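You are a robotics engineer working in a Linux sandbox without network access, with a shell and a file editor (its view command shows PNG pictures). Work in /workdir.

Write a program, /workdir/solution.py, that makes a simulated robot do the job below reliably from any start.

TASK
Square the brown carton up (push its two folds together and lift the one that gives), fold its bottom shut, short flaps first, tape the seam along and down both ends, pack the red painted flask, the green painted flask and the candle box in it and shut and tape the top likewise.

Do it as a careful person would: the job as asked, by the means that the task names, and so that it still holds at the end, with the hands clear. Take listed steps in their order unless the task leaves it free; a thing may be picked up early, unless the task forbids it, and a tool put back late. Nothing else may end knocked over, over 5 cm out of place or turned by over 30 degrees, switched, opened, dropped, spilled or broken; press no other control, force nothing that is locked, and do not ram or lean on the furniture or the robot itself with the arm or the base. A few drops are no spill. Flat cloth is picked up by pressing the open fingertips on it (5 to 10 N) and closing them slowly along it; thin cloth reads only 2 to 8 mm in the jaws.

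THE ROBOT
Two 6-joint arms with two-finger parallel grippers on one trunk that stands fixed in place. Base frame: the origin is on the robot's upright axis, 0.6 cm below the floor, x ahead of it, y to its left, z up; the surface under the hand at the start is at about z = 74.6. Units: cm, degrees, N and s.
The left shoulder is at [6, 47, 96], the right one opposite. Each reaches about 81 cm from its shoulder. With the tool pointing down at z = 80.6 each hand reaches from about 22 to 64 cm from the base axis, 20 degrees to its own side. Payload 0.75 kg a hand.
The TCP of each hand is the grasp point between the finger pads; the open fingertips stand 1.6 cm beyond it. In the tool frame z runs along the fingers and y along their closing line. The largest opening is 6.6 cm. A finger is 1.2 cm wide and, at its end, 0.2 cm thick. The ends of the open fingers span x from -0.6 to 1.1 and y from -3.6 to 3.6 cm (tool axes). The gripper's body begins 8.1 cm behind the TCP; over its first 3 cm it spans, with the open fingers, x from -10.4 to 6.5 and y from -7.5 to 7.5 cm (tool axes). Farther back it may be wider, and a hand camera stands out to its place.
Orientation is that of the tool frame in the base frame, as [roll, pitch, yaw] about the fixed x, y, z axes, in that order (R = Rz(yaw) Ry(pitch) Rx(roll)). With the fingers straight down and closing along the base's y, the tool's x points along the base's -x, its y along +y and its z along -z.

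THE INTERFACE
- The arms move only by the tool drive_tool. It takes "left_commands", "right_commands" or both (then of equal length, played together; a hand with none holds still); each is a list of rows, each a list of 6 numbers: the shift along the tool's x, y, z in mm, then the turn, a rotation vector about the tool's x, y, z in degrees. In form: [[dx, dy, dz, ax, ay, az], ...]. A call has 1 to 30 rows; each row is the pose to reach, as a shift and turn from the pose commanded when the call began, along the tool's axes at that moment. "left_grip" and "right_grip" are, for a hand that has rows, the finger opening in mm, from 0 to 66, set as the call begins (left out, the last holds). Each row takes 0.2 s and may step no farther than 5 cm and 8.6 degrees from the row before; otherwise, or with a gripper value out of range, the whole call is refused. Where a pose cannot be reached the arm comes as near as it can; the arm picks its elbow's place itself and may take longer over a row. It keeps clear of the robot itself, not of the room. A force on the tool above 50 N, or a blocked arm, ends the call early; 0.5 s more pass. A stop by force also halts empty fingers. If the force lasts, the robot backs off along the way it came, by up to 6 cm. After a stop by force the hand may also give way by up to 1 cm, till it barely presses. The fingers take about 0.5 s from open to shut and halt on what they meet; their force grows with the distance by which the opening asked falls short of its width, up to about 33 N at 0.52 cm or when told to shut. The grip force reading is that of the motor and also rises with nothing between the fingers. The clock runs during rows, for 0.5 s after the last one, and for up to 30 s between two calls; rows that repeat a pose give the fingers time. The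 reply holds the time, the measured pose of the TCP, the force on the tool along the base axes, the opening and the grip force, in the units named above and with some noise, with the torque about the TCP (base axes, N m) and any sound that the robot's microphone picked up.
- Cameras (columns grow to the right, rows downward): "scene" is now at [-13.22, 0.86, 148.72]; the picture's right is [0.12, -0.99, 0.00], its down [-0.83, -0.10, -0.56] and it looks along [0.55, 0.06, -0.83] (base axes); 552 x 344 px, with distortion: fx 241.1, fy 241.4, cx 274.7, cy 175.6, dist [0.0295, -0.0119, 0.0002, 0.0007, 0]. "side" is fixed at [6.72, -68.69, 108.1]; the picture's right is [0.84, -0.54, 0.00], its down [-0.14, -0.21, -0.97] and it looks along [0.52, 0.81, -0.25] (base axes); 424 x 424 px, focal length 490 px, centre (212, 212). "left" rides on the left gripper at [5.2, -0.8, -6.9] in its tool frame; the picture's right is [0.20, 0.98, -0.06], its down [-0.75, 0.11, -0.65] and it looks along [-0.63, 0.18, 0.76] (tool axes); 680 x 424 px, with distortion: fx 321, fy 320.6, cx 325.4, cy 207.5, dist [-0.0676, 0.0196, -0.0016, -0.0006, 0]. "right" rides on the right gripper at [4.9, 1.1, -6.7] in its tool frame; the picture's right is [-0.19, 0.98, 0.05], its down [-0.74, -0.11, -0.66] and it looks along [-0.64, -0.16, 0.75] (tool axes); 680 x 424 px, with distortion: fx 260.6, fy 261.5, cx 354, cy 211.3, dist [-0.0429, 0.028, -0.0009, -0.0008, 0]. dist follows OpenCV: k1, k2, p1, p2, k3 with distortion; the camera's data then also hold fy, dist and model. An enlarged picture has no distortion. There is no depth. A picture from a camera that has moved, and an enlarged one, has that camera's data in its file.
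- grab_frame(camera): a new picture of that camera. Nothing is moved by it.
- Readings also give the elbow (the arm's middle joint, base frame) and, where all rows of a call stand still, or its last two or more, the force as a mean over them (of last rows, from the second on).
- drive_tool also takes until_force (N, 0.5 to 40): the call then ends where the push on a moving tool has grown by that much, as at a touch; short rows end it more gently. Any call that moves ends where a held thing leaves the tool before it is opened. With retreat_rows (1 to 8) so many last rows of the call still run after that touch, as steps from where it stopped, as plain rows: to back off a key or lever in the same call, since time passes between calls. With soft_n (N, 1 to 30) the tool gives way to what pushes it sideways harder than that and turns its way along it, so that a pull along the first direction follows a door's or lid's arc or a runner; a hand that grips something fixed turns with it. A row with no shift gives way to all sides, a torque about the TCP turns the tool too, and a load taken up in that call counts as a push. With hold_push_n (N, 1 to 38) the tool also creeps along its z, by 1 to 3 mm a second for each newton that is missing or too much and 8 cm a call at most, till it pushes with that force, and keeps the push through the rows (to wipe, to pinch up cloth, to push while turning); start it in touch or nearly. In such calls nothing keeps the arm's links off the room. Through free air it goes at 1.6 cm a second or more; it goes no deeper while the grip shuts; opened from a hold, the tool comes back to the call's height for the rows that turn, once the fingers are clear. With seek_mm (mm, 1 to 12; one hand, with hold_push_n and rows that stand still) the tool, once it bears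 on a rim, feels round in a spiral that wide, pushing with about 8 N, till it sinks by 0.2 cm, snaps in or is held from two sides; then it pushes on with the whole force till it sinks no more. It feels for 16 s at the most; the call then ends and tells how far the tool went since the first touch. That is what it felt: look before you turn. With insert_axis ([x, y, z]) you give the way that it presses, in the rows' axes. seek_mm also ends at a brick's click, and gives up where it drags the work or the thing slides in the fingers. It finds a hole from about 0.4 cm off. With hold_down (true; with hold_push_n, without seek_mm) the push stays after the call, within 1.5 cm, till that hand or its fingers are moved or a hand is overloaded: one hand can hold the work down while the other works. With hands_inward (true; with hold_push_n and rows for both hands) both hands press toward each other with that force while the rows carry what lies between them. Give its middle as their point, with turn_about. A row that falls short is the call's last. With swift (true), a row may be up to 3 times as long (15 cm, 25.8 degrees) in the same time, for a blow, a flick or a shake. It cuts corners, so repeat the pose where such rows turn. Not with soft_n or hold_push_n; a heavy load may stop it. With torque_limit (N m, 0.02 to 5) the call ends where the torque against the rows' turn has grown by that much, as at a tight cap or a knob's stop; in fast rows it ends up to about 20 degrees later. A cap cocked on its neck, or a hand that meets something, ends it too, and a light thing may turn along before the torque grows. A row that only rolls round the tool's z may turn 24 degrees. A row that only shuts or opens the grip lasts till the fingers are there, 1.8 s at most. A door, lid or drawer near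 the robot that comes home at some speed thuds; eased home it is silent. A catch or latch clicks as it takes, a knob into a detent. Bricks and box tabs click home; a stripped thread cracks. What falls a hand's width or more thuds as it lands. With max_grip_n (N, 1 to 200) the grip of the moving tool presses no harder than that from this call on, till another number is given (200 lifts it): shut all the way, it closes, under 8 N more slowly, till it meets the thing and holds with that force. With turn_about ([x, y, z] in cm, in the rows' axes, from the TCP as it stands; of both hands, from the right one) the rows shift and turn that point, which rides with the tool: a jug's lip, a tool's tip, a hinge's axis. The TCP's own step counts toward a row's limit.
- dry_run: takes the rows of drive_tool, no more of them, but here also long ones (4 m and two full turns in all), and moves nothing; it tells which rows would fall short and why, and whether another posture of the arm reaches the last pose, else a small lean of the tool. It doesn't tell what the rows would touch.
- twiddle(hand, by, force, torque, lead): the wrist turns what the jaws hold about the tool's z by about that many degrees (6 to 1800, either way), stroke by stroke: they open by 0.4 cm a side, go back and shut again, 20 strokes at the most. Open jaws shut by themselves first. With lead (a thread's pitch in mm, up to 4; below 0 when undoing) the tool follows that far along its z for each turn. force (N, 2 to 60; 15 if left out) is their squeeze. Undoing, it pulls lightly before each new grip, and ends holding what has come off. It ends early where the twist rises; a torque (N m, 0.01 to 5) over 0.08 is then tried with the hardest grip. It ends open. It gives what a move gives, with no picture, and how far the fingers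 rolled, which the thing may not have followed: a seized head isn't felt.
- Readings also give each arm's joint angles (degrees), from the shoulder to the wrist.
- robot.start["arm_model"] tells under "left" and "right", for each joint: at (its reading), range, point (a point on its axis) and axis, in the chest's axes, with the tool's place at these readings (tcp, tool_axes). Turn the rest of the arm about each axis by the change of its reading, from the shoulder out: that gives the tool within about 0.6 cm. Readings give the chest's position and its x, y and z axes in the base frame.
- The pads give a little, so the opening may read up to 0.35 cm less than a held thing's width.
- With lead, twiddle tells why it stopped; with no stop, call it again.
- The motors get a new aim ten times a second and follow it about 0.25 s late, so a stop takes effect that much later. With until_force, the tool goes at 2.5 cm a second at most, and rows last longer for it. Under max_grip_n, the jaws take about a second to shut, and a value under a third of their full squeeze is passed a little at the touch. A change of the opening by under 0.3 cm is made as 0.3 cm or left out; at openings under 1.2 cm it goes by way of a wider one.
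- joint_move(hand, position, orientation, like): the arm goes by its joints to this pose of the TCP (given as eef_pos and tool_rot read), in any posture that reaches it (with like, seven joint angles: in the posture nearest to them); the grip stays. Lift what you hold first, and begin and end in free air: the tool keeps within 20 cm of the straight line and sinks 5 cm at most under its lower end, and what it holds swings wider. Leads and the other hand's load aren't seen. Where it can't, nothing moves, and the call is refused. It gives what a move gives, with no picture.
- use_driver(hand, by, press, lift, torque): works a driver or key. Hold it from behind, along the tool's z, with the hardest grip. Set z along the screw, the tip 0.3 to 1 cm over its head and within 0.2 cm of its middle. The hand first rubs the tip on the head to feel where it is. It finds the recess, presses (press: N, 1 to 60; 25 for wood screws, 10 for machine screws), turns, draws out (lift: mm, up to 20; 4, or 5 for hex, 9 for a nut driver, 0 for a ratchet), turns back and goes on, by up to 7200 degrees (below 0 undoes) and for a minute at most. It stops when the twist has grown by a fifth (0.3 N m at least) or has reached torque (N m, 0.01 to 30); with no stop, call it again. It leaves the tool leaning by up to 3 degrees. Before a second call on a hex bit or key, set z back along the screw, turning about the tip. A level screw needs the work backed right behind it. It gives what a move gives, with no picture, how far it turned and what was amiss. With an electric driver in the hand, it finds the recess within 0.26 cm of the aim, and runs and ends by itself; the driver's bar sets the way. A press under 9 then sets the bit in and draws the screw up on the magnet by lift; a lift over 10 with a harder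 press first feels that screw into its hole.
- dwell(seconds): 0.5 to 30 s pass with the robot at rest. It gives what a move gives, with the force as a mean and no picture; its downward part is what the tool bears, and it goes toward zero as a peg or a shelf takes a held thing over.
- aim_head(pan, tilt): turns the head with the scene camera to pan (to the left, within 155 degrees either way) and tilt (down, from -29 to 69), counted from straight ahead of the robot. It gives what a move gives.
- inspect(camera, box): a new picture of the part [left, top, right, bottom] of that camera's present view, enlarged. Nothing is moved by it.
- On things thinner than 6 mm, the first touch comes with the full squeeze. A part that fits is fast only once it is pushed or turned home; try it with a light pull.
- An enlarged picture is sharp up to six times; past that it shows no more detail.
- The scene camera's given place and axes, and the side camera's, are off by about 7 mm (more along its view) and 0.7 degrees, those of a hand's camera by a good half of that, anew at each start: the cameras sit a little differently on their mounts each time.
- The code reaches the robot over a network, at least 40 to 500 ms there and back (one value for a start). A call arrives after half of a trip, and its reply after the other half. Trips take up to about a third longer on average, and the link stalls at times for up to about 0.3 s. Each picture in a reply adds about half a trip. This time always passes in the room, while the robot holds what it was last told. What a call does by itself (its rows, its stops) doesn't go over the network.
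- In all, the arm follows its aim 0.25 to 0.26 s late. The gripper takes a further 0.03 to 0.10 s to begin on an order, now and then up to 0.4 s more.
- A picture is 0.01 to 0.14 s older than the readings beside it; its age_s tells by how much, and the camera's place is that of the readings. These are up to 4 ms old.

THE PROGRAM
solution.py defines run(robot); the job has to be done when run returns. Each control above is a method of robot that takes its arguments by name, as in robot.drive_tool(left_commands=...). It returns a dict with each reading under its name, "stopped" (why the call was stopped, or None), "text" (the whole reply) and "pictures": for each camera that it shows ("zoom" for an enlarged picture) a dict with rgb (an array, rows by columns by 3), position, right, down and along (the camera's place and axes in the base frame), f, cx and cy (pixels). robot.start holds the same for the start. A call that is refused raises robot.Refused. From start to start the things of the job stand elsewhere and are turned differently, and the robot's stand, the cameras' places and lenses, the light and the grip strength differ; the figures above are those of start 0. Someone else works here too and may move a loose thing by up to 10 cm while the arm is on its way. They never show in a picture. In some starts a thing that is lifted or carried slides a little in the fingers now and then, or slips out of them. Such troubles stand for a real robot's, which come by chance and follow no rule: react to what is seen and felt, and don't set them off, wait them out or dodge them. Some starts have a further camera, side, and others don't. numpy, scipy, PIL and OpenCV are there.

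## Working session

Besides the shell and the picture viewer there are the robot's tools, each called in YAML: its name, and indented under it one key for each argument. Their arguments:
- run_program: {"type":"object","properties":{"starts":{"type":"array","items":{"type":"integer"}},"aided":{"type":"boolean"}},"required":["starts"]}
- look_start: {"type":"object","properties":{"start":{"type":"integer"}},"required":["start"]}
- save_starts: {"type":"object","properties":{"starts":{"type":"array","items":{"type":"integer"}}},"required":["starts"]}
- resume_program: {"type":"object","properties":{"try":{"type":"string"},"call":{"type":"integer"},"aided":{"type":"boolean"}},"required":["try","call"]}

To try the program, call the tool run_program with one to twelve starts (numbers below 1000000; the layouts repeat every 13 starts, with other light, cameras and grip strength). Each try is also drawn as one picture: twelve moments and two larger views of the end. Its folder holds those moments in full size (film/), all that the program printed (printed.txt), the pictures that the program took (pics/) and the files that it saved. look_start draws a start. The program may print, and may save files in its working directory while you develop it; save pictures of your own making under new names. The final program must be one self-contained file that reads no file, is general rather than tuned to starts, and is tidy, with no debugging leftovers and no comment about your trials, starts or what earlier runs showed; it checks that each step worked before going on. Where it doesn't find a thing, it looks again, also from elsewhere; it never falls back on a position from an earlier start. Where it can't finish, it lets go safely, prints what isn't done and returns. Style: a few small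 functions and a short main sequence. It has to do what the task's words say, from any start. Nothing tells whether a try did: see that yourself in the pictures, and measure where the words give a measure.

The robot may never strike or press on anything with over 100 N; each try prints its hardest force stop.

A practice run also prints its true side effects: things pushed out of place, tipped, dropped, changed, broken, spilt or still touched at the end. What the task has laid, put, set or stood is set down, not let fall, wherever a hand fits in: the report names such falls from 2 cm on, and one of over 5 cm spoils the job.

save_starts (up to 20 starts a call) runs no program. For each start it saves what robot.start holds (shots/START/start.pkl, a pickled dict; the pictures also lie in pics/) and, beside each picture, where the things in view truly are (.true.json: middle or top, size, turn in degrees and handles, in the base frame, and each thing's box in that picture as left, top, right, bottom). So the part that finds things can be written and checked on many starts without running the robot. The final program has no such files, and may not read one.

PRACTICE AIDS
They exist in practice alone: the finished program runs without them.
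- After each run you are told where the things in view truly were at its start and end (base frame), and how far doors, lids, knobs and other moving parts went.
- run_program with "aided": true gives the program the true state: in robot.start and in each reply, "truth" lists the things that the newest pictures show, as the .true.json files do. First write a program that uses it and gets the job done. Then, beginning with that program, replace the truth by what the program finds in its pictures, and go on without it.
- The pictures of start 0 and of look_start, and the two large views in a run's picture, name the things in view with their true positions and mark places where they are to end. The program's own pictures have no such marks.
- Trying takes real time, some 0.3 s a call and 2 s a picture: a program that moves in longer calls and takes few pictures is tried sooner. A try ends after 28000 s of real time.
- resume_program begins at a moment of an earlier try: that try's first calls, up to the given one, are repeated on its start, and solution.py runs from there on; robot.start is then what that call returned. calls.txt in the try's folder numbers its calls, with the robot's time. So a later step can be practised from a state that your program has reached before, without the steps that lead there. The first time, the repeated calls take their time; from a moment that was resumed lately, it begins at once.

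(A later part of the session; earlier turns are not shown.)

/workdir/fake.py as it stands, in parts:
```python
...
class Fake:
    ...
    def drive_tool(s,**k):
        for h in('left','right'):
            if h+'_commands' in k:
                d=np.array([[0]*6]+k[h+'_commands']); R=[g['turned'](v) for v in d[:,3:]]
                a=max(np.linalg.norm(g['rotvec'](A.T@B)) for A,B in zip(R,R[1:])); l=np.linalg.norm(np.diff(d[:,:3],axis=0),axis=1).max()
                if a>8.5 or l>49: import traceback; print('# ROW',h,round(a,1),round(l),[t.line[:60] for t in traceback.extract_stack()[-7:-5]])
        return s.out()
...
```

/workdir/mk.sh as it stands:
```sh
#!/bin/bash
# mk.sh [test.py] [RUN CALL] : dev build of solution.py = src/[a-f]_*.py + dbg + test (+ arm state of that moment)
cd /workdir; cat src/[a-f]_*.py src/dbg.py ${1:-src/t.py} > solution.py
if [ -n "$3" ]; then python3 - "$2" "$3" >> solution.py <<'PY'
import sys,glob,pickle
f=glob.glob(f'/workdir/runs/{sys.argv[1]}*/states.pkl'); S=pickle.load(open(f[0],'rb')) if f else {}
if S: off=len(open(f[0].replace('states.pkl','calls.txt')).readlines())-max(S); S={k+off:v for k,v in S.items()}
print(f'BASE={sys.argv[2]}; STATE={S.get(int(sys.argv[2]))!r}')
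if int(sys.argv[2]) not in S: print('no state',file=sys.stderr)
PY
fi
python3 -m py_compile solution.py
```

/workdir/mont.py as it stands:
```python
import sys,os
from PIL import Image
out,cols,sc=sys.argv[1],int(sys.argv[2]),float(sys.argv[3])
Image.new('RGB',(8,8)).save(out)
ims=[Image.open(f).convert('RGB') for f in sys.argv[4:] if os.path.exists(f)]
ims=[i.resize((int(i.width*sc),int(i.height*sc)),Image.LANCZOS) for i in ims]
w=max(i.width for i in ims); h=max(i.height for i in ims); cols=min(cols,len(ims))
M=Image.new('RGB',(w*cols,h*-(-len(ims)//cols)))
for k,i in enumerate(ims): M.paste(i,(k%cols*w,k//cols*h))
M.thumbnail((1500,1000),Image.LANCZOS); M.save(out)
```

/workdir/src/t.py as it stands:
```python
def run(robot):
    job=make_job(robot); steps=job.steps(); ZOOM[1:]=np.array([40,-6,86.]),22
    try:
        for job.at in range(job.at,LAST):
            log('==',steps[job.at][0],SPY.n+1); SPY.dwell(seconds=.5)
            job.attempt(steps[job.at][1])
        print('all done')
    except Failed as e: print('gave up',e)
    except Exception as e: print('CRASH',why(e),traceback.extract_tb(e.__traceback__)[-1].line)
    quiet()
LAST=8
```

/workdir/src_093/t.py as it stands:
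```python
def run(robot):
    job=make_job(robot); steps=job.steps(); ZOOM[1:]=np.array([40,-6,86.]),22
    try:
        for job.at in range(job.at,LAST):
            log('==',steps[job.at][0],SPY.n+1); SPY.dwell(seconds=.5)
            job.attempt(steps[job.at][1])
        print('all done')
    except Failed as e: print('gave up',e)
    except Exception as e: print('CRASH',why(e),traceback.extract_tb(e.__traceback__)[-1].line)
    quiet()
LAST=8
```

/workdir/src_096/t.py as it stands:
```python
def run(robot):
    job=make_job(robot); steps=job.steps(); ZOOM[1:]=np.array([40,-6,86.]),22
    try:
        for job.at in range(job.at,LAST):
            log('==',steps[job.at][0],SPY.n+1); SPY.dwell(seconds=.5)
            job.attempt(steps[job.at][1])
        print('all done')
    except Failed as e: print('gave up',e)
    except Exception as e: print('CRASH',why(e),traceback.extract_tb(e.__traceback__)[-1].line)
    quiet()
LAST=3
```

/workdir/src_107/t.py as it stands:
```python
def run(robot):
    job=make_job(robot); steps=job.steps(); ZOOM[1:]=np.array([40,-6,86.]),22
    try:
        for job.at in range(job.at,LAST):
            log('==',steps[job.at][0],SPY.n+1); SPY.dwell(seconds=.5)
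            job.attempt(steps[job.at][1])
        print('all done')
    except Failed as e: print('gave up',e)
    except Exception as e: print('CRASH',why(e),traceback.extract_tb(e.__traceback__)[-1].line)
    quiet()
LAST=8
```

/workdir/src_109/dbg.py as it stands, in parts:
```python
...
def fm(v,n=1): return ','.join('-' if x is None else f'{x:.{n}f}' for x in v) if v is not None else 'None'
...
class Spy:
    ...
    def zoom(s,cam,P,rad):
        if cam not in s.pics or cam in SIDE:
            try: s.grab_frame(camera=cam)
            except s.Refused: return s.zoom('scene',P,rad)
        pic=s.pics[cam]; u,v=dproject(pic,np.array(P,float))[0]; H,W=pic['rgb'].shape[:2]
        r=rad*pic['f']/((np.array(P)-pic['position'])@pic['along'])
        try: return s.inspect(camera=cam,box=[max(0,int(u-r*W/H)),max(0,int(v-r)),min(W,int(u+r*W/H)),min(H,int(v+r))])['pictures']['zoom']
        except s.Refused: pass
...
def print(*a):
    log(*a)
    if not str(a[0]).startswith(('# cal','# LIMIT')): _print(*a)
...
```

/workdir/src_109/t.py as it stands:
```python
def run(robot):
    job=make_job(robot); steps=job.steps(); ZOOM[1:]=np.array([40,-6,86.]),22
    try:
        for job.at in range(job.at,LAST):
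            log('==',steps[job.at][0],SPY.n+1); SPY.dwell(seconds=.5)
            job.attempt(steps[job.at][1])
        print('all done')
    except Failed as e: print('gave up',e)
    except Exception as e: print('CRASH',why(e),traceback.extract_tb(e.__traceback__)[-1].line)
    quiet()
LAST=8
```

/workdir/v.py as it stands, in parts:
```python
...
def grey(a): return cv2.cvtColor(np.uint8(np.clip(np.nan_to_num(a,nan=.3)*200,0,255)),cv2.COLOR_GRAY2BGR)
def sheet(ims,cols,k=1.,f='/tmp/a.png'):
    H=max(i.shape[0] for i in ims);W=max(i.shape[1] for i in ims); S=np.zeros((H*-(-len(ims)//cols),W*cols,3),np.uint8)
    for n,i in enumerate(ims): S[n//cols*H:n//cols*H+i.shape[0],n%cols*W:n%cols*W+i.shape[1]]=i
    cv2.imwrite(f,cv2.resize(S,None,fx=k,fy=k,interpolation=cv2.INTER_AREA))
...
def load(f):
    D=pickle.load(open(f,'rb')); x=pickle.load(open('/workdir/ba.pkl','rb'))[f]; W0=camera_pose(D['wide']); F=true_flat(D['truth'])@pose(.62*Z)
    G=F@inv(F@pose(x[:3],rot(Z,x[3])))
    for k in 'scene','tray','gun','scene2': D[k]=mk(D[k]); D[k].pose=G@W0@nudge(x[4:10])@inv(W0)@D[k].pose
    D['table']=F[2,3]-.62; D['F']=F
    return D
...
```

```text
truly, at the start (base frame, cm): brown carton middle [40.1, -3.1, 74.6], turned -102.0 degrees; red painted flask middle [46.1, 19.7, 76.5], turned -88.0 degrees; brown carton inside top [36.3, -2.3, 82.2], turned -102.0 degrees; green painted flask middle [38.2, 21.5, 76.5], turned -91.0 degrees; candle box middle [54.5, 23.7, 76.3], turned 78.0 degrees; brown carton left bottom flap middle [32.9, 1.0, 75.2], turned to 0.0 degrees (shut 90.0, open 0.0); brown carton front bottom flap middle [32.0, -1.3, 74.6], turned to 0.0 degrees (shut 90.0, open 0.0); brown carton left wall middle [40.7, -0.7, 75.2], turned to 2.0 degrees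 (shut 90.0, open 0.0); order tray middle [46.8, 20.5, 75.2], turned -86.0 degrees; brown carton back bottom flap middle [28.7, -16.0, 75.5], turned to 0.0 degrees (shut 90.0, open 0.0); brown carton back wall middle [36.9, -17.8, 75.5], turned to 178.0 degrees (shut 90.0, open 0.0); brown carton right bottom flap middle [28.6, -18.5, 74.8], turned to -0.0 degrees (shut 90.0, open 0.0); brown carton left top flap middle [48.5, -2.4, 75.2], turned to 0.0 degrees (shut 90.0, open 0.0); brown carton front top flap middle [48.3, -4.9, 74.6], turned to 0.0 degrees (shut 90.0, open 0.0); brown carton back top flap middle [45.1, -19.6, 75.5], turned to 0.0 degrees (shut 90.0, open 0.0); brown carton right top flap middle [44.2, -21.9, 74.8], turned to -0.0 degrees (shut 90.0, open 0.0)
truly, at the end (base frame, cm): brown carton middle [44.7, 4.3, 79.1], turned -35.0 degrees; red painted flask middle [46.3, -5.7, 76.8], turned -128.0 degrees; brown carton inside top [40.3, -1.9, 75.2], turned -35.0 degrees; green painted flask middle [39.7, -1.3, 76.6], turned 58.0 degrees; candle box middle [42.5, -2.9, 79.7], turned 58.0 degrees; red tape gun middle [39.6, -42.3, 77.3], turned -63.0 degrees; order tray middle [46.9, 20.8, 75.2], turned -86.0 degrees; brown carton back top flap middle [38.4, -5.4, 83.7], turned to 90.3 degrees (shut 90.0, open 0.0); brown carton back wall middle [36.2, -8.5, 79.1], turned to 91.8 degrees (shut 90.0, open 0.0); brown carton right top flap middle [45.6, -5.9, 83.3], turned to 90.0 degrees (shut 90.0, open 0.0)
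truly, parts that move: brown carton left bottom flap turns from 90 (shut) to 0 (open) degrees: 0 at the start, 0 to 97.9 on the way, 89.7 at the end; brown carton front bottom flap turns from 90 (shut) to 0 (open) degrees: 0 at the start, -1.9 to 90.6 on the way, 90 at the end; brown carton left wall turns from 90 (shut) to 0 (open) degrees: 2 at the start, 2 to 135 on the way, 88.2 at the end; brown carton back bottom flap turns from 90 (shut) to 0 (open) degrees: 0 at the start, -1.8 to 90.3 on the way, 90 at the end; brown carton back wall turns from 90 (shut) to 0 (open) degrees: 178 at the start, 45 to 178 on the way, 91.8 at the end; brown carton right bottom flap turns from 90 (shut) to 0 (open) degrees: -0 at the start, -1 to 109.3 on the way, 89.7 at the end; brown carton left top flap turns from 90 (shut) to 0 (open) degrees: 0 at the start, -1.6 to 106.6 on the way, 90 at the end; brown carton front top flap turns from 90 (shut) to 0 (open) degrees: 0 at the start, -1.6 to 90.4 on the way, 90.3 at the end
The box is packed, and taped shut at the bottom and the top.

start 119: the program ran to its end; ended at 1124 s after 432 calls; force stops 0; side effects: none; picture: runs/109_start119/film.png
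truly, at the start (base frame, cm): brown carton middle [45.2, -2.1, 75.1], turned -90.0 degrees; red painted flask middle [49.3, 22.9, 77.1], turned 73.0 degrees; brown carton inside top [41.2, -2.1, 82.8], turned -90.0 degrees; green painted flask middle [41.1, 27.8, 77.1], turned -84.0 degrees; candle box middle [57.5, 23.0, 77.0], turned -122.0 degrees; brown carton left bottom flap middle [37.2, 0.4, 75.8], turned to 0.0 degrees (shut 90.0, open 0.0); brown carton front bottom flap middle [36.8, -2.1, 75.1], turned to 0.0 degrees (shut 90.0, open 0.0); brown carton back bottom flap middle [36.7, -17.1, 76.0], turned to 0.0 degrees (shut 90.0, open 0.0); brown carton left wall middle [45.2, 0.4, 75.8], turned to 2.0 degrees (shut 90.0, open 0.0); brown carton back wall middle [45.1, -17.1, 76.0], turned to 178.0 degrees (shut 90.0, open 0.0); brown carton left top flap middle [53.2, 0.3, 75.8], turned to 0.0 degrees (shut 90.0, open 0.0); brown carton front top flap middle [53.6, -2.2, 75.1], turned to 0.0 degrees (shut 90.0, open 0.0); brown carton back top flap middle [53.5, -17.2, 76.0], turned to 0.0 degrees (shut 90.0, open 0.0); order tray middle [49.0, 24.3, 75.8], turned -99.0 degrees
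truly, at the end (base frame, cm): brown carton middle [44.9, 4.1, 79.7], turned -35.0 degrees; red painted flask middle [45.7, -5.8, 77.2], turned 58.0 degrees; brown carton inside top [40.5, -2.2, 75.7], turned -35.0 degrees; green painted flask middle [39.6, -1.7, 77.1], turned 59.0 degrees; candle box middle [42.7, -2.8, 80.2], turned 52.0 degrees; red tape gun middle [47.5, -42.2, 77.8], turned -10.0 degrees; order tray middle [49.0, 24.3, 75.8], turned -99.0 degrees; brown carton back top flap middle [38.2, -5.3, 84.2], turned to 90.3 degrees (shut 90.0, open 0.0); brown carton back wall middle [36.0, -8.4, 79.7], turned to 89.9 degrees (shut 90.0, open 0.0); brown carton right top flap middle [45.7, -5.8, 83.8], turned to 90.0 degrees (shut 90.0, open 0.0)
truly, parts that move: brown carton left bottom flap turns from 90 (shut) to 0 (open) degrees: 0 at the start, 0 to 93 on the way, 89.7 at the end; brown carton front bottom flap turns from 90 (shut) to 0 (open) degrees: 0 at the start, -0.8 to 90.5 on the way, 90 at the end; brown carton back bottom flap turns from 90 (shut) to 0 (open) degrees: 0 at the start, -1.8 to 90.3 on the way, 90 at the end; brown carton left wall turns from 90 (shut) to 0 (open) degrees: 2 at the start, 2 to 135 on the way, 90.1 at the end; brown carton back wall turns from 90 (shut) to 0 (open) degrees: 178 at the start, 45 to 178 on the way, 89.9 at the end; brown carton left top flap turns from 90 (shut) to 0 (open) degrees: 0 at the start, -1.9 to 107.2 on the way, 90 at the end; brown carton front top flap turns from 90 (shut) to 0 (open) degrees: 0 at the start, -4.1 to 90.6 on the way, 90.3 at the end; brown carton back top flap turns from 90 (shut) to 0 (open) degrees: 0 at the start, -98.7 to 90.3 on the way, 90.3 at the end
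The box is packed, and taped shut at the bottom and the top.

start 120: the program ran to its end; ended at 1162 s after 444 calls; force stops 0; side effects: none; picture: runs/109_start120/film.png
truly, at the start (base frame, cm): red painted flask middle [43.4, 27.8, 75.6], turned 83.0 degrees; brown carton inside top [33.1, -1.8, 81.4], turned -70.0 degrees; green painted flask middle [35.7, 29.8, 75.6], turned 89.0 degrees; candle box middle [51.8, 26.7, 75.6], turned 76.0 degrees; brown carton left wall middle [35.9, 2.0, 74.4], turned to 2.0 degrees (shut 90.0, open 0.0); brown carton left bottom flap middle [28.4, -0.8, 74.4], turned to 0.0 degrees (shut 90.0, open 0.0); brown carton front bottom flap middle [28.9, -3.3, 73.7], turned to 0.0 degrees (shut 90.0, open 0.0); brown carton back wall middle [41.9, -14.5, 74.6], turned to 178.0 degrees (shut 90.0, open 0.0); brown carton back bottom flap middle [34.1, -17.4, 74.6], turned to 0.0 degrees (shut 90.0, open 0.0); brown carton left top flap middle [43.4, 4.7, 74.4], turned to 0.0 degrees (shut 90.0, open 0.0); brown carton front top flap middle [44.6, 2.5, 73.7], turned to 0.0 degrees (shut 90.0, open 0.0); brown carton right wall middle [42.8, -16.9, 74.0], turned to 2.0 degrees (shut 90.0, open 0.0); brown carton right bottom flap middle [35.3, -19.6, 74.0], turned to -0.0 degrees (shut 90.0, open 0.0); brown carton back top flap middle [49.8, -11.6, 74.6], turned to 0.0 degrees (shut 90.0, open 0.0); brown carton right top flap middle [50.3, -14.1, 74.0], turned to -0.0 degrees (shut 90.0, open 0.0); order tray middle [42.5, 28.7, 74.4], turned -101.0 degrees
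truly, at the end (base frame, cm): brown carton middle [45.2, 3.6, 78.3], turned -39.0 degrees; red painted flask middle [45.5, -6.3, 75.8], turned -134.0 degrees; brown carton inside top [40.4, -2.4, 74.3], turned -39.0 degrees; green painted flask middle [40.1, -1.7, 75.7], turned -127.0 degrees; candle box middle [41.8, -4.3, 78.7], turned 53.0 degrees; red tape gun middle [46.1, -37.4, 76.4], turned -43.0 degrees; order tray middle [42.5, 28.7, 74.4], turned -101.0 degrees; checked cloth middle [53.4, 55.9, 75.6], its own corners [[60.2, 56.7, 76.6], [60.1, 49.0, 73.7], [60.4, 51.1, 76.4], [47.7, 66.0, 73.6]], 22% lying open; brown carton back top flap middle [38.3, -5.7, 82.8], turned to 90.3 degrees (shut 90.0, open 0.0); brown carton back wall middle [35.9, -8.7, 78.3], turned to 91.7 degrees (shut 90.0, open 0.0); brown carton right top flap middle [45.5, -6.6, 82.4], turned to 90.0 degrees (shut 90.0, open 0.0)
truly, parts that move: brown carton left wall turns from 90 (shut) to 0 (open) degrees: 2 at the start, 2 to 135 on the way, 88.3 at the end; brown carton left bottom flap turns from 90 (shut) to 0 (open) degrees: 0 at the start, 0 to 95.7 on the way, 89.7 at the end; brown carton front bottom flap turns from 90 (shut) to 0 (open) degrees: 0 at the start, -0.9 to 90.6 on the way, 90 at the end; brown carton back wall turns from 90 (shut) to 0 (open) degrees: 178 at the start, 45 to 178 on the way, 91.7 at the end; brown carton back bottom flap turns from 90 (shut) to 0 (open) degrees: 0 at the start, -1.7 to 90.3 on the way, 90 at the end; brown carton left top flap turns from 90 (shut) to 0 (open) degrees: 0 at the start, -2.6 to 108.5 on the way, 90 at the end; brown carton front top flap turns from 90 (shut) to 0 (open) degrees: 0 at the start, -3.8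 to 90.5 on the way, 90.3 at the end; brown carton right wall turns from 90 (shut) to 0 (open) degrees: 2 at the start, 2 to 135 on the way, 88.3 at the end
The box is packed, and taped shut at the bottom and the top.

start 121: the program ran to its end; ended at 1419 s after 555 calls; force stops 0; side effects: none; picture: runs/109_start121/film.png
truly, at the start (base frame, cm): brown carton middle [39.0, -6.2, 73.9], turned -105.0 degrees; red painted flask middle [34.0, 25.3, 75.7], turned 82.0 degrees; brown carton inside top [35.1, -5.2, 81.6], turned -105.0 degrees; green painted flask middle [41.3, 22.8, 75.7], turned -95.0 degrees; candle box middle [48.1, 21.1, 75.9], turned 86.0 degrees; brown carton left bottom flap middle [31.9, -1.7, 74.6], turned to 0.0 degrees (shut 90.0, open 0.0); brown carton front bottom flap middle [30.9, -4.1, 73.9], turned to 0.0 degrees (shut 90.0, open 0.0); order tray middle [41.4, 21.7, 74.6], turned -103.0 degrees; checked cloth middle [58.3, 49.1, 75.8], its own corners [[65.0, 49.1, 76.8], [64.2, 41.5, 73.9], [64.7, 43.5, 76.6], [53.6, 59.7, 73.8]], 22% lying open; brown carton back bottom flap middle [27.0, -18.6, 74.8], turned to 0.0 degrees (shut 90.0, open 0.0); brown carton left wall middle [39.6, -3.8, 74.6], turned to 2.0 degrees (shut 90.0, open 0.0); brown carton back wall middle [35.2, -20.7, 74.8], turned to 178.0 degrees (shut 90.0, open 0.0); brown carton left top flap middle [47.3, -5.8, 74.6], turned to 0.0 degrees (shut 90.0, open 0.0); brown carton front top flap middle [47.1, -8.3, 73.9], turned to 0.0 degrees (shut 90.0, open 0.0); brown carton back top flap middle [43.3, -22.8, 74.8], turned to 0.0 degrees (shut 90.0, open 0.0)
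truly, at the end (base frame, cm): brown carton middle [36.2, -8.8, 78.5], turned 144.0 degrees; red painted flask middle [46.2, -6.2, 75.9], turned -120.0 degrees; brown carton inside top [40.7, -2.5, 74.5], turned 144.0 degrees; green painted flask middle [39.9, -1.8, 75.8], turned 51.0 degrees; candle box middle [42.6, -3.3, 78.9], turned 55.0 degrees; red tape gun middle [42.1, -43.6, 76.6], turned -44.0 degrees; order tray middle [39.4, 22.6, 74.6], turned -102.0 degrees; checked cloth middle [58.3, 49.1, 75.8], its own corners [[65.0, 49.1, 76.8], [64.2, 41.5, 73.9], [64.7, 43.5, 76.6], [53.6, 59.7, 73.8]], 22% lying open; brown carton front top flap middle [38.4, -5.7, 83.0], turned to 90.3 degrees (shut 90.0, open 0.0)
truly, parts that move: brown carton left bottom flap turns from 90 (shut) to 0 (open) degrees: 0 at the start, 0 to 96.4 on the way, 89.7 at the end; brown carton front bottom flap turns from 90 (shut) to 0 (open) degrees: 0 at the start, -1.4 to 90.6 on the way, 90 at the end; brown carton back bottom flap turns from 90 (shut) to 0 (open) degrees: 0 at the start, -1.8 to 90.3 on the way, 90 at the end; brown carton left wall turns from 90 (shut) to 0 (open) degrees: 2 at the start, 2 to 135 on the way, 88.2 at the end; brown carton back wall turns from 90 (shut) to 0 (open) degrees: 178 at the start, 45 to 178 on the way, 91.8 at the end; brown carton left top flap turns from 90 (shut) to 0 (open) degrees: 0 at the start, 0 to 94.2 on the way, 90 at the end; brown carton front top flap turns from 90 (shut) to 0 (open) degrees: 0 at the start, -101.3 to 90.3 on the way, 90.3 at the end; brown carton back top flap turns from 90 (shut) to 0 (open) degrees: 0 at the start, -1 to 90.5 on the way, 90.3 at the end
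The box is packed, and taped shut at the bottom and the top.

start 122: the program ran to its end; ended at 1038 s after 434 calls; force stops 0; side effects: none; picture: runs/109_start122/film.png
truly, at the start (base frame, cm): brown carton middle [47.4, 0.3, 75.0], turned -85.0 degrees; red painted flask middle [43.1, 28.6, 76.9], turned 75.0 degrees; brown carton inside top [43.5, 0.0, 82.7], turned -85.0 degrees; green painted flask middle [51.6, 26.0, 76.9], turned 78.0 degrees; candle box middle [60.5, 27.0, 76.8], turned -13.0 degrees; order tray middle [52.5, 26.0, 75.7], turned -92.0 degrees; brown carton left bottom flap middle [39.2, 2.1, 75.7], turned to 0.0 degrees (shut 90.0, open 0.0); brown carton front bottom flap middle [39.1, -0.4, 75.0], turned to 0.0 degrees (shut 90.0, open 0.0); brown carton back bottom flap middle [40.5, -15.4, 75.9], turned to 0.0 degrees (shut 90.0, open 0.0); brown carton right bottom flap middle [41.1, -17.8, 75.3], turned to -0.0 degrees (shut 90.0, open 0.0); brown carton left wall middle [47.2, 2.8, 75.7], turned to 2.0 degrees (shut 90.0, open 0.0); brown carton back wall middle [48.8, -14.6, 75.9], turned to 178.0 degrees (shut 90.0, open 0.0); brown carton right wall middle [49.1, -17.1, 75.3], turned to 2.0 degrees (shut 90.0, open 0.0); brown carton left top flap middle [55.1, 3.6, 75.7], turned to 0.0 degrees (shut 90.0, open 0.0); brown carton front top flap middle [55.8, 1.1, 75.0], turned to 0.0 degrees (shut 90.0, open 0.0); checked cloth middle [71.2, 51.7, 76.9], its own corners [[77.9, 51.4, 77.9], [76.7, 43.9, 75.0], [77.3, 45.8, 77.7], [67.1, 62.6, 74.9]], 22% lying open
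truly, at the end (base frame, cm): brown carton middle [45.3, 3.9, 79.6], turned -36.0 degrees; red painted flask middle [45.9, -6.3, 77.1], turned 60.0 degrees; brown carton inside top [40.8, -2.3, 75.6], turned -36.0 degrees; green painted flask middle [40.3, -1.8, 77.0], turned 57.0 degrees; candle box middle [43.4, -3.8, 79.9], turned -131.0 degrees; red tape gun middle [49.5, -38.6, 77.7], turned 9.0 degrees; order tray middle [51.7, 25.7, 75.7], turned -92.0 degrees; brown carton back top flap middle [39.0, -5.8, 84.1], turned to 90.3 degrees (shut 90.0, open 0.0); brown carton back wall middle [36.7, -8.8, 79.6], turned to 92.5 degrees (shut 90.0, open 0.0); brown carton right top flap middle [46.1, -6.4, 83.8], turned to 90.0 degrees (shut 90.0, open 0.0)
truly, parts that move: brown carton left bottom flap turns from 90 (shut) to 0 (open) degrees: 0 at the start, 0 to 94.3 on the way, 89.7 at the end; brown carton front bottom flap turns from 90 (shut) to 0 (open) degrees: 0 at the start, 0 to 90.4 on the way, 90 at the end; brown carton back bottom flap turns from 90 (shut) to 0 (open) degrees: 0 at the start, -1.8 to 90.3 on the way, 90 at the end; brown carton right bottom flap turns from 90 (shut) to 0 (open) degrees: -0 at the start, -0.1 to 109.5 on the way, 89.7 at the end; brown carton left wall turns from 90 (shut) to 0 (open) degrees: 2 at the start, 2 to 135 on the way, 87.5 at the end; brown carton back wall turns from 90 (shut) to 0 (open) degrees: 178 at the start, 45 to 178 on the way, 92.5 at the end; brown carton right wall turns from 90 (shut) to 0 (open) degrees: 2 at the start, 2 to 135 on the way, 87.5 at the end; brown carton left top flap turns from 90 (shut) to 0 (open) degrees: 0 at the start, -2.2 to 109 on the way, 90 at the end
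The box is packed, and taped shut at the bottom and the top.

start 123: the program ran to its end; ended at 1416 s after 536 calls; force stops 0; side effects: none; picture: runs/109_start123/film.png
truly, at the start (base frame, cm): brown carton middle [41.9, -7.6, 74.7], turned -68.0 degrees; red painted flask middle [51.0, 27.0, 76.7], turned 68.0 degrees; brown carton inside top [38.2, -9.1, 82.4], turned -68.0 degrees; green painted flask middle [42.5, 28.6, 76.7], turned -96.0 degrees; candle box middle [57.7, 25.7, 76.6], turned 85.0 degrees; order tray middle [50.0, 25.6, 75.4], turned -101.0 degrees; brown carton left bottom flap middle [33.5, -8.3, 75.4], turned to 0.0 degrees (shut 90.0, open 0.0); brown carton front bottom flap middle [34.1, -10.8, 74.7], turned to 0.0 degrees (shut 90.0, open 0.0); brown carton left wall middle [40.9, -5.3, 75.4], turned to 2.0 degrees (shut 90.0, open 0.0); brown carton left top flap middle [48.3, -2.3, 75.4], turned to 0.0 degrees (shut 90.0, open 0.0); brown carton front top flap middle [49.6, -4.5, 74.7], turned to 0.0 degrees (shut 90.0, open 0.0); brown carton back bottom flap middle [39.6, -24.7, 75.6], turned to 0.0 degrees (shut 90.0, open 0.0); brown carton back wall middle [47.4, -21.6, 75.6], turned to 178.0 degrees (shut 90.0, open 0.0); brown carton right bottom flap middle [40.9, -26.9, 75.0], turned to -0.0 degrees (shut 90.0, open 0.0); brown carton right wall middle [48.4, -23.9, 75.0], turned to 2.0 degrees (shut 90.0, open 0.0); brown carton back top flap middle [55.2, -18.4, 75.6], turned to 0.0 degrees (shut 90.0, open 0.0)
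truly, at the end (base frame, cm): brown carton middle [45.9, 3.0, 79.3], turned -36.0 degrees; red painted flask middle [46.5, -6.6, 76.9], turned 55.0 degrees; brown carton inside top [41.4, -3.2, 75.3], turned -36.0 degrees; green painted flask middle [40.5, -2.4, 76.7], turned 58.0 degrees; candle box middle [43.8, -3.7, 79.9], turned 51.0 degrees; red tape gun middle [45.2, -41.9, 77.4], turned -52.0 degrees; order tray middle [50.1, 25.6, 75.4], turned -101.0 degrees; brown carton back top flap middle [38.8, -6.1, 83.8], turned to 90.3 degrees (shut 90.0, open 0.0); brown carton back wall middle [36.5, -9.2, 79.3], turned to 88.5 degrees (shut 90.0, open 0.0); brown carton right top flap middle [46.4, -6.7, 83.5], turned to 90.0 degrees (shut 90.0, open 0.0)
truly, parts that move: brown carton left bottom flap turns from 90 (shut) to 0 (open) degrees: 0 at the start, 0 to 96.8 on the way, 89.7 at the end; brown carton front bottom flap turns from 90 (shut) to 0 (open) degrees: 0 at the start, 0 to 90.3 on the way, 90 at the end; brown carton left wall turns from 90 (shut) to 0 (open) degrees: 2 at the start, 2 to 135 on the way, 91.5 at the end; brown carton left top flap turns from 90 (shut) to 0 (open) degrees: 0 at the start, -1.5 to 106.4 on the way, 90 at the end; brown carton front top flap turns from 90 (shut) to 0 (open) degrees: 0 at the start, -4.6 to 90.5 on the way, 90.3 at the end; brown carton back bottom flap turns from 90 (shut) to 0 (open) degrees: 0 at the start, -1.9 to 90.3 on the way, 90 at the end; brown carton back wall turns from 90 (shut) to 0 (open) degrees: 178 at the start, 45 to 178 on the way, 88.5 at the end; brown carton right bottom flap turns from 90 (shut) to 0 (open) degrees: -0 at the start, -0.1 to 107.7 on the way, 89.7 at the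 end
The box is packed, and taped shut at the bottom and the top.
```

```bash
cd /workdir
cat > pm.py <<'EOF'
# pm.py run first last kind cols scale : montage of a tidy run's own pictures
import sys,glob,cv2,numpy as np,os
r,a,b,kind,cols,k=sys.argv[1],int(sys.argv[2]),int(sys.argv[3]),sys.argv[4],int(sys.argv[5]),float(sys.argv[6])
import json
fs=[f for f in sorted(glob.glob(f'/workdir/runs/{r}/pics/*.png')) if a<=int(os.path.basename(f)[:3])<=b]
def ok(f):
    if kind=='all': return True
    if 'zoom' not in f: return False
    d=json.load(open(f[:-4]+'.json')); al=d.get('along') or d.get('camera',{}).get('along')
    return kind=='zoom' or (al[1]>.12 if kind=='tray' else al[1]<-.3 if kind=='gun' else -.3<al[1]<.12)
ims=[]
for f in filter(ok,fs):
    im=cv2.resize(cv2.imread(f),(int(552*k),int(344*k)),interpolation=cv2.INTER_AREA); cv2.putText(im,os.path.basename(f)[:3],(2,14),0,.5,(0,0,255),1); ims.append(im)
H,W=ims[0].shape[:2]; S=np.zeros((H*-(-len(ims)//cols),W*cols,3),np.uint8)
for n,i in enumerate(ims): S[n//cols*H:n//cols*H+H,n%cols*W:n%cols*W+W]=i
cv2.imwrite('/tmp/a.png',S); print(len(ims))
EOF
ls runs/109_start115/pics | wc -l; cat $(ls runs/109_start115/pics/*zoom.json | head -1) | head -c 400; python3 pm.py 109_start115 0 999 tray 6 0.36
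```

```text
220
{"position": [-12.68, 0.01, 149.31], "right": [0.0006, -1.0, 0.0], "down": [-0.7877, -0.0005, -0.616], "along": [0.616, 0.0004, -0.7877], "f": 570.7, "cx": 209.0, "cy": 163.8, "age_s": 0.034}Traceback (most recent call last):
  File "/workdir/pm.py", line 14, in <module>
    H,W=ims[0].shape[:2]; S=np.zeros((H*-(-len(ims)//cols),W*cols,3),np.uint8)
        ~~~^^^
IndexError: list index out of range
```

View /tmp/a.png

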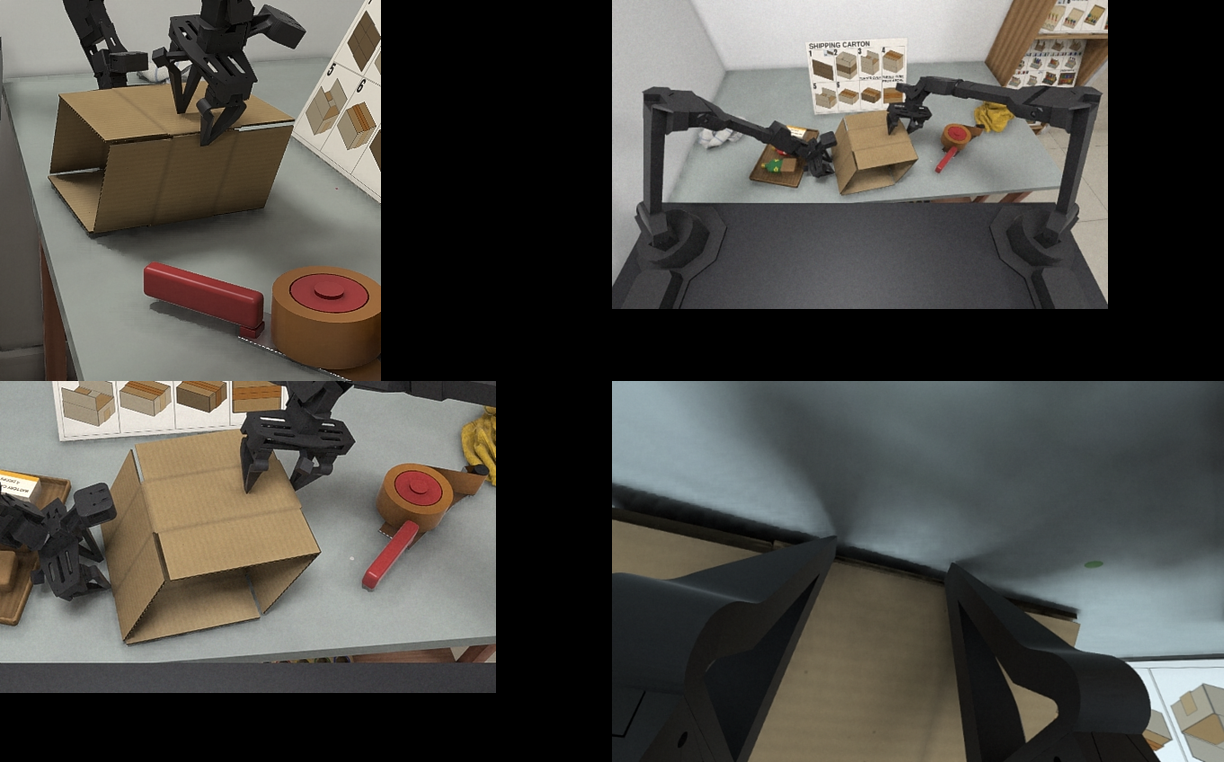

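```bash
cd /workdir && sed -i "s/al=d.get('along') or d.get('camera',{}).get('along')/al=[0,(d['cx']-276)\/d['f']]/" pm.py && python3 pm.py 109_start115 0 999 tray 6 0.36
```

```text
23
```

View /tmp/a.png

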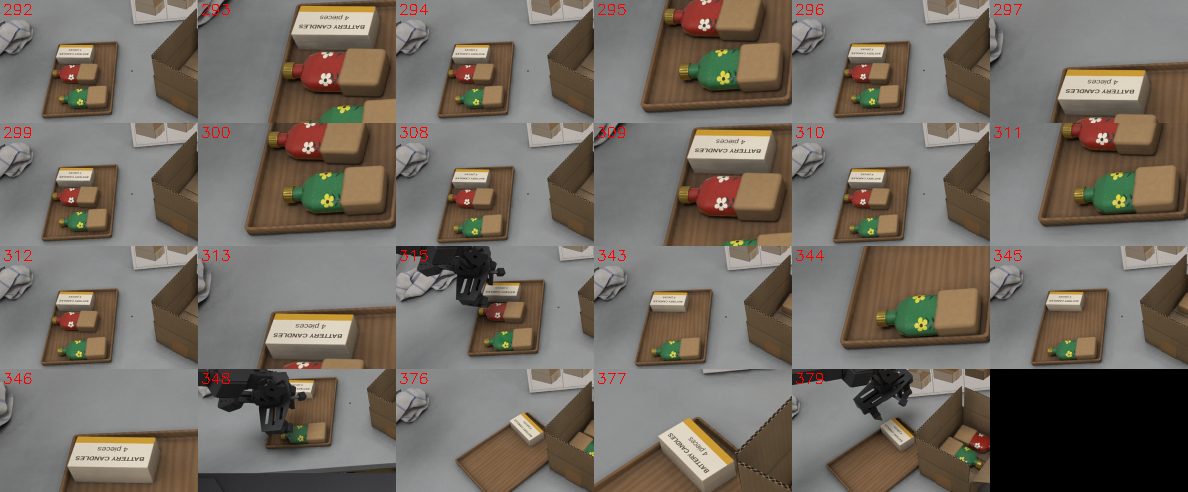

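```bash
cd /workdir && awk '{printf "%s:%s ",$1,substr($4,1,1)}' runs/109_start115/calls.txt | cut -d' ' -f258-310; echo; awk '{printf "%s:%s ",$1,substr($4,1,1)}' runs/109_start117/calls.txt | cut -d' ' -f240-310
```

```text
258:i 259:d 260:d 261:d 262:d 263:d 264:d 265:d 266:i 267:i 268:i 269:i 270:i 271:i 272:d 273:i 274:d 275:d 276:d 277:d 278:d 279:d 280:d 281:d 282:d 283:d 284:d 285:d 286:d 287:d 288:d 289:d 290:d 291:d 292:g 293:d 294:i 295:i 296:d 297:g 298:d 299:i 300:i 301:i 302:i 303:d 304:i 305:d 306:d 307:d 308:d 309:d 310:d

240:d 241:i 242:i 243:i 244:i 245:i 246:i 247:d 248:i 249:d 250:d 251:d 252:d 253:d 254:d 255:d 256:d 257:d 258:d 259:d 260:d 261:d 262:d 263:d 264:d 265:d 266:g 267:d 268:i 269:i 270:d 271:g 272:d 273:i 274:i 275:i 276:i 277:d 278:d 279:d 280:d 281:d 282:d 283:d 284:i 285:i 286:i 287:i 288:d 289:i 290:d 291:d 292:d 293:d 294:d 295:d 296:d 297:d 298:d 299:j 300:j 301:d 302:d 303:d 304:d 305:d 306:i 307:i 308:d 309:g 310:d
```

```bash
cd /workdir && cat > src/t3.py <<'EOF'
def run(robot):
    global SPY
    SPY=Spy(robot); s=robot.start
    def show(s):
        SPY.grab_frame(camera='left')
        _print(s['left_grip_width'],s['left_eef_pos'],*[f"{k[:1]} {fm(v['centre'])} {v['size']} {v['yaw']:.0f} t{v['tilt']};" for k,v in sorted(SPY.truth.items()) if 'green' in k or 'tray' in k])
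    show(s); z=[[0]*6]*4
    show(SPY.drive_tool(left_commands=z,left_grip=min(66,10*s['left_grip_width']+7)))
    show(SPY.drive_tool(left_commands=[[0,0,k,0,0,0] for k in (3,6,8)]))
    show(SPY.drive_tool(left_commands=z,left_grip=0)); SPY.zoom('scene',s['left_eef_pos'],8)
    SPY.aim_head(pan=150,tilt=-20)
EOF
./mk.sh src/t3.py
```

```text
(no output)
```

resume_program:
  try: "109_start115"
  call: 308
  aided: true

```text
start 115: the program ran to its end; ended at 801 s after 10 calls; force stops 0; side effects: gift green is still touched; picture: runs/110_start115/film.png
truly, at the start (base frame, cm): brown carton middle [39.8, -2.1, 74.1], turned -57.0 degrees; red painted flask middle [42.8, 31.7, 76.0], turned 88.0 degrees; brown carton inside top [36.4, -4.2, 81.7], turned -57.0 degrees; green painted flask middle [34.8, 27.8, 76.0], turned 94.0 degrees; candle box middle [49.9, 33.0, 76.0], turned 89.0 degrees; order tray middle [42.7, 29.9, 74.7], turned -87.0 degrees; brown carton left bottom flap middle [31.7, -4.3, 74.7], turned to 0.0 degrees (shut 90.0, open 0.0); checked cloth middle [56.2, 57.1, 75.9], its own corners [[63.0, 57.8, 77.0], [62.9, 50.2, 74.0], [63.2, 52.2, 76.8], [50.5, 67.2, 74.0]], 22% lying open; brown carton front bottom flap middle [32.7, -6.6, 74.1], turned to 0.0 degrees (shut 90.0, open 0.0); brown carton left wall middle [38.4, 0.0, 74.7], turned to 2.0 degrees (shut 90.0, open 0.0); brown carton left top flap middle [45.1, 4.3, 74.7], turned to 0.0 degrees (shut 90.0, open 0.0); brown carton back bottom flap middle [40.7, -19.3, 75.0], turned to 0.0 degrees (shut 90.0, open 0.0); brown carton front top flap middle [46.8, 2.4, 74.1], turned to 0.0 degrees (shut 90.0, open 0.0); brown carton back wall middle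 [47.8, -14.8, 75.0], turned to 178.0 degrees (shut 90.0, open 0.0); brown carton right bottom flap middle [42.4, -21.2, 74.3], turned to -0.0 degrees (shut 90.0, open 0.0); brown carton back top flap middle [54.9, -10.2, 75.0], turned to 0.0 degrees (shut 90.0, open 0.0)
truly, at the end (base frame, cm): red painted flask middle [46.2, -6.2, 76.2], turned -118.0 degrees; brown carton inside top [40.7, -2.8, 74.7], turned -34.0 degrees; green painted flask middle [31.9, 27.7, 75.9], turned 94.0 degrees; candle box middle [48.4, 33.0, 76.0], turned 91.0 degrees; order tray middle [41.0, 29.7, 74.7], turned -86.0 degrees; brown carton left wall middle [32.5, 2.8, 78.6], turned to 88.1 degrees (shut 90.0, open 0.0); brown carton left top flap middle [32.5, 2.8, 86.6], turned to 0.0 degrees (shut 90.0, open 0.0); brown carton left bottom flap middle [35.7, 0.7, 74.5], turned to 89.8 degrees (shut 90.0, open 0.0); brown carton front bottom flap middle [42.9, 0.4, 74.1], turned to 90.2 degrees (shut 90.0, open 0.0); brown carton back bottom flap middle [38.9, -6.3, 74.1], turned to 90.1 degrees (shut 90.0, open 0.0); red tape gun middle [46.2, -33.8, 76.8], turned 2.0 degrees; brown carton back top flap middle [35.1, -11.9, 85.6], turned to -51.4 degrees (shut 90.0, open 0.0); checked cloth middle [56.2, 57.1, 75.9], its own corners [[63.0, 57.8, 77.0], [62.9, 50.2, 74.0], [63.2, 52.2, 76.8], [50.5, 67.2, 74.0]], 22% lying open; brown carton right bottom flap middle [46.1, -6.6, 74.5], turned to 89.8 degrees (shut 90.0, open 0.0); brown carton back wall middle [36.8, -9.4, 78.6], turned to 91.9 degrees (shut 90.0, open 0.0); brown carton right wall middle [49.3, -8.7, 78.6], turned to 88.1 degrees (shut 90.0, open 0.0)
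truly, parts that move: brown carton left bottom flap turns from 90 (shut) to 0 (open) degrees: 0 at the start, 0 to 94.8 on the way, 89.8 at the end; brown carton front bottom flap turns from 90 (shut) to 0 (open) degrees: 0 at the start, -1.1 to 90.5 on the way, 90.2 at the end; brown carton left wall turns from 90 (shut) to 0 (open) degrees: 2 at the start, 2 to 135 on the way, 88.1 at the end; brown carton left top flap turns from 90 (shut) to 0 (open) degrees: 0 at the start, 0 to 0 on the way, 0 at the end; brown carton back bottom flap turns from 90 (shut) to 0 (open) degrees: 0 at the start, -1.8 to 90.3 on the way, 90.1 at the end; brown carton front top flap turns from 90 (shut) to 0 (open) degrees: 0 at the start, -2.7 to 1.2 on the way, -0.5 at the end; brown carton back wall turns from 90 (shut) to 0 (open) degrees: 178 at the start, 45 to 178 on the way, 91.9 at the end; brown carton right bottom flap turns from 90 (shut) to 0 (open) degrees: -0 at the start, -0.1 to 108.7 on the way, 89.8 at the end
5.22 [31.48, 29.09, 78.08] g 31.7,27.7,76.0 [12.3, 5.6, 3.2] 96 t0; o 40.9,29.7,74.7 [17.9, 25.1, 1.6] -86 t0;
5.91 [31.47, 29.09, 78.06] g 31.7,27.7,76.0 [12.3, 5.6, 3.2] 96 t0; o 40.9,29.7,74.7 [17.9, 25.1, 1.6] -86 t0;
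5.91 [31.68, 28.96, 77.88] g 31.7,27.7,76.0 [12.3, 5.6, 3.2] 96 t0; o 40.9,29.7,74.7 [17.9, 25.1, 1.6] -86 t0;
5.22 [31.69, 28.99, 77.85] g 31.9,27.7,75.9 [12.3, 5.6, 3.2] 94 t0; o 41.0,29.7,74.7 [17.9, 25.1, 1.6] -86 t0;
```

```bash
cd /workdir && python3 mont.py /tmp/a.png 3 0.7 $(ls runs/110*/pics/*zoom.png | tail -1) $(ls runs/109_start117/pics/*zoom.png | tail -2)
```

```text
(no output)
```

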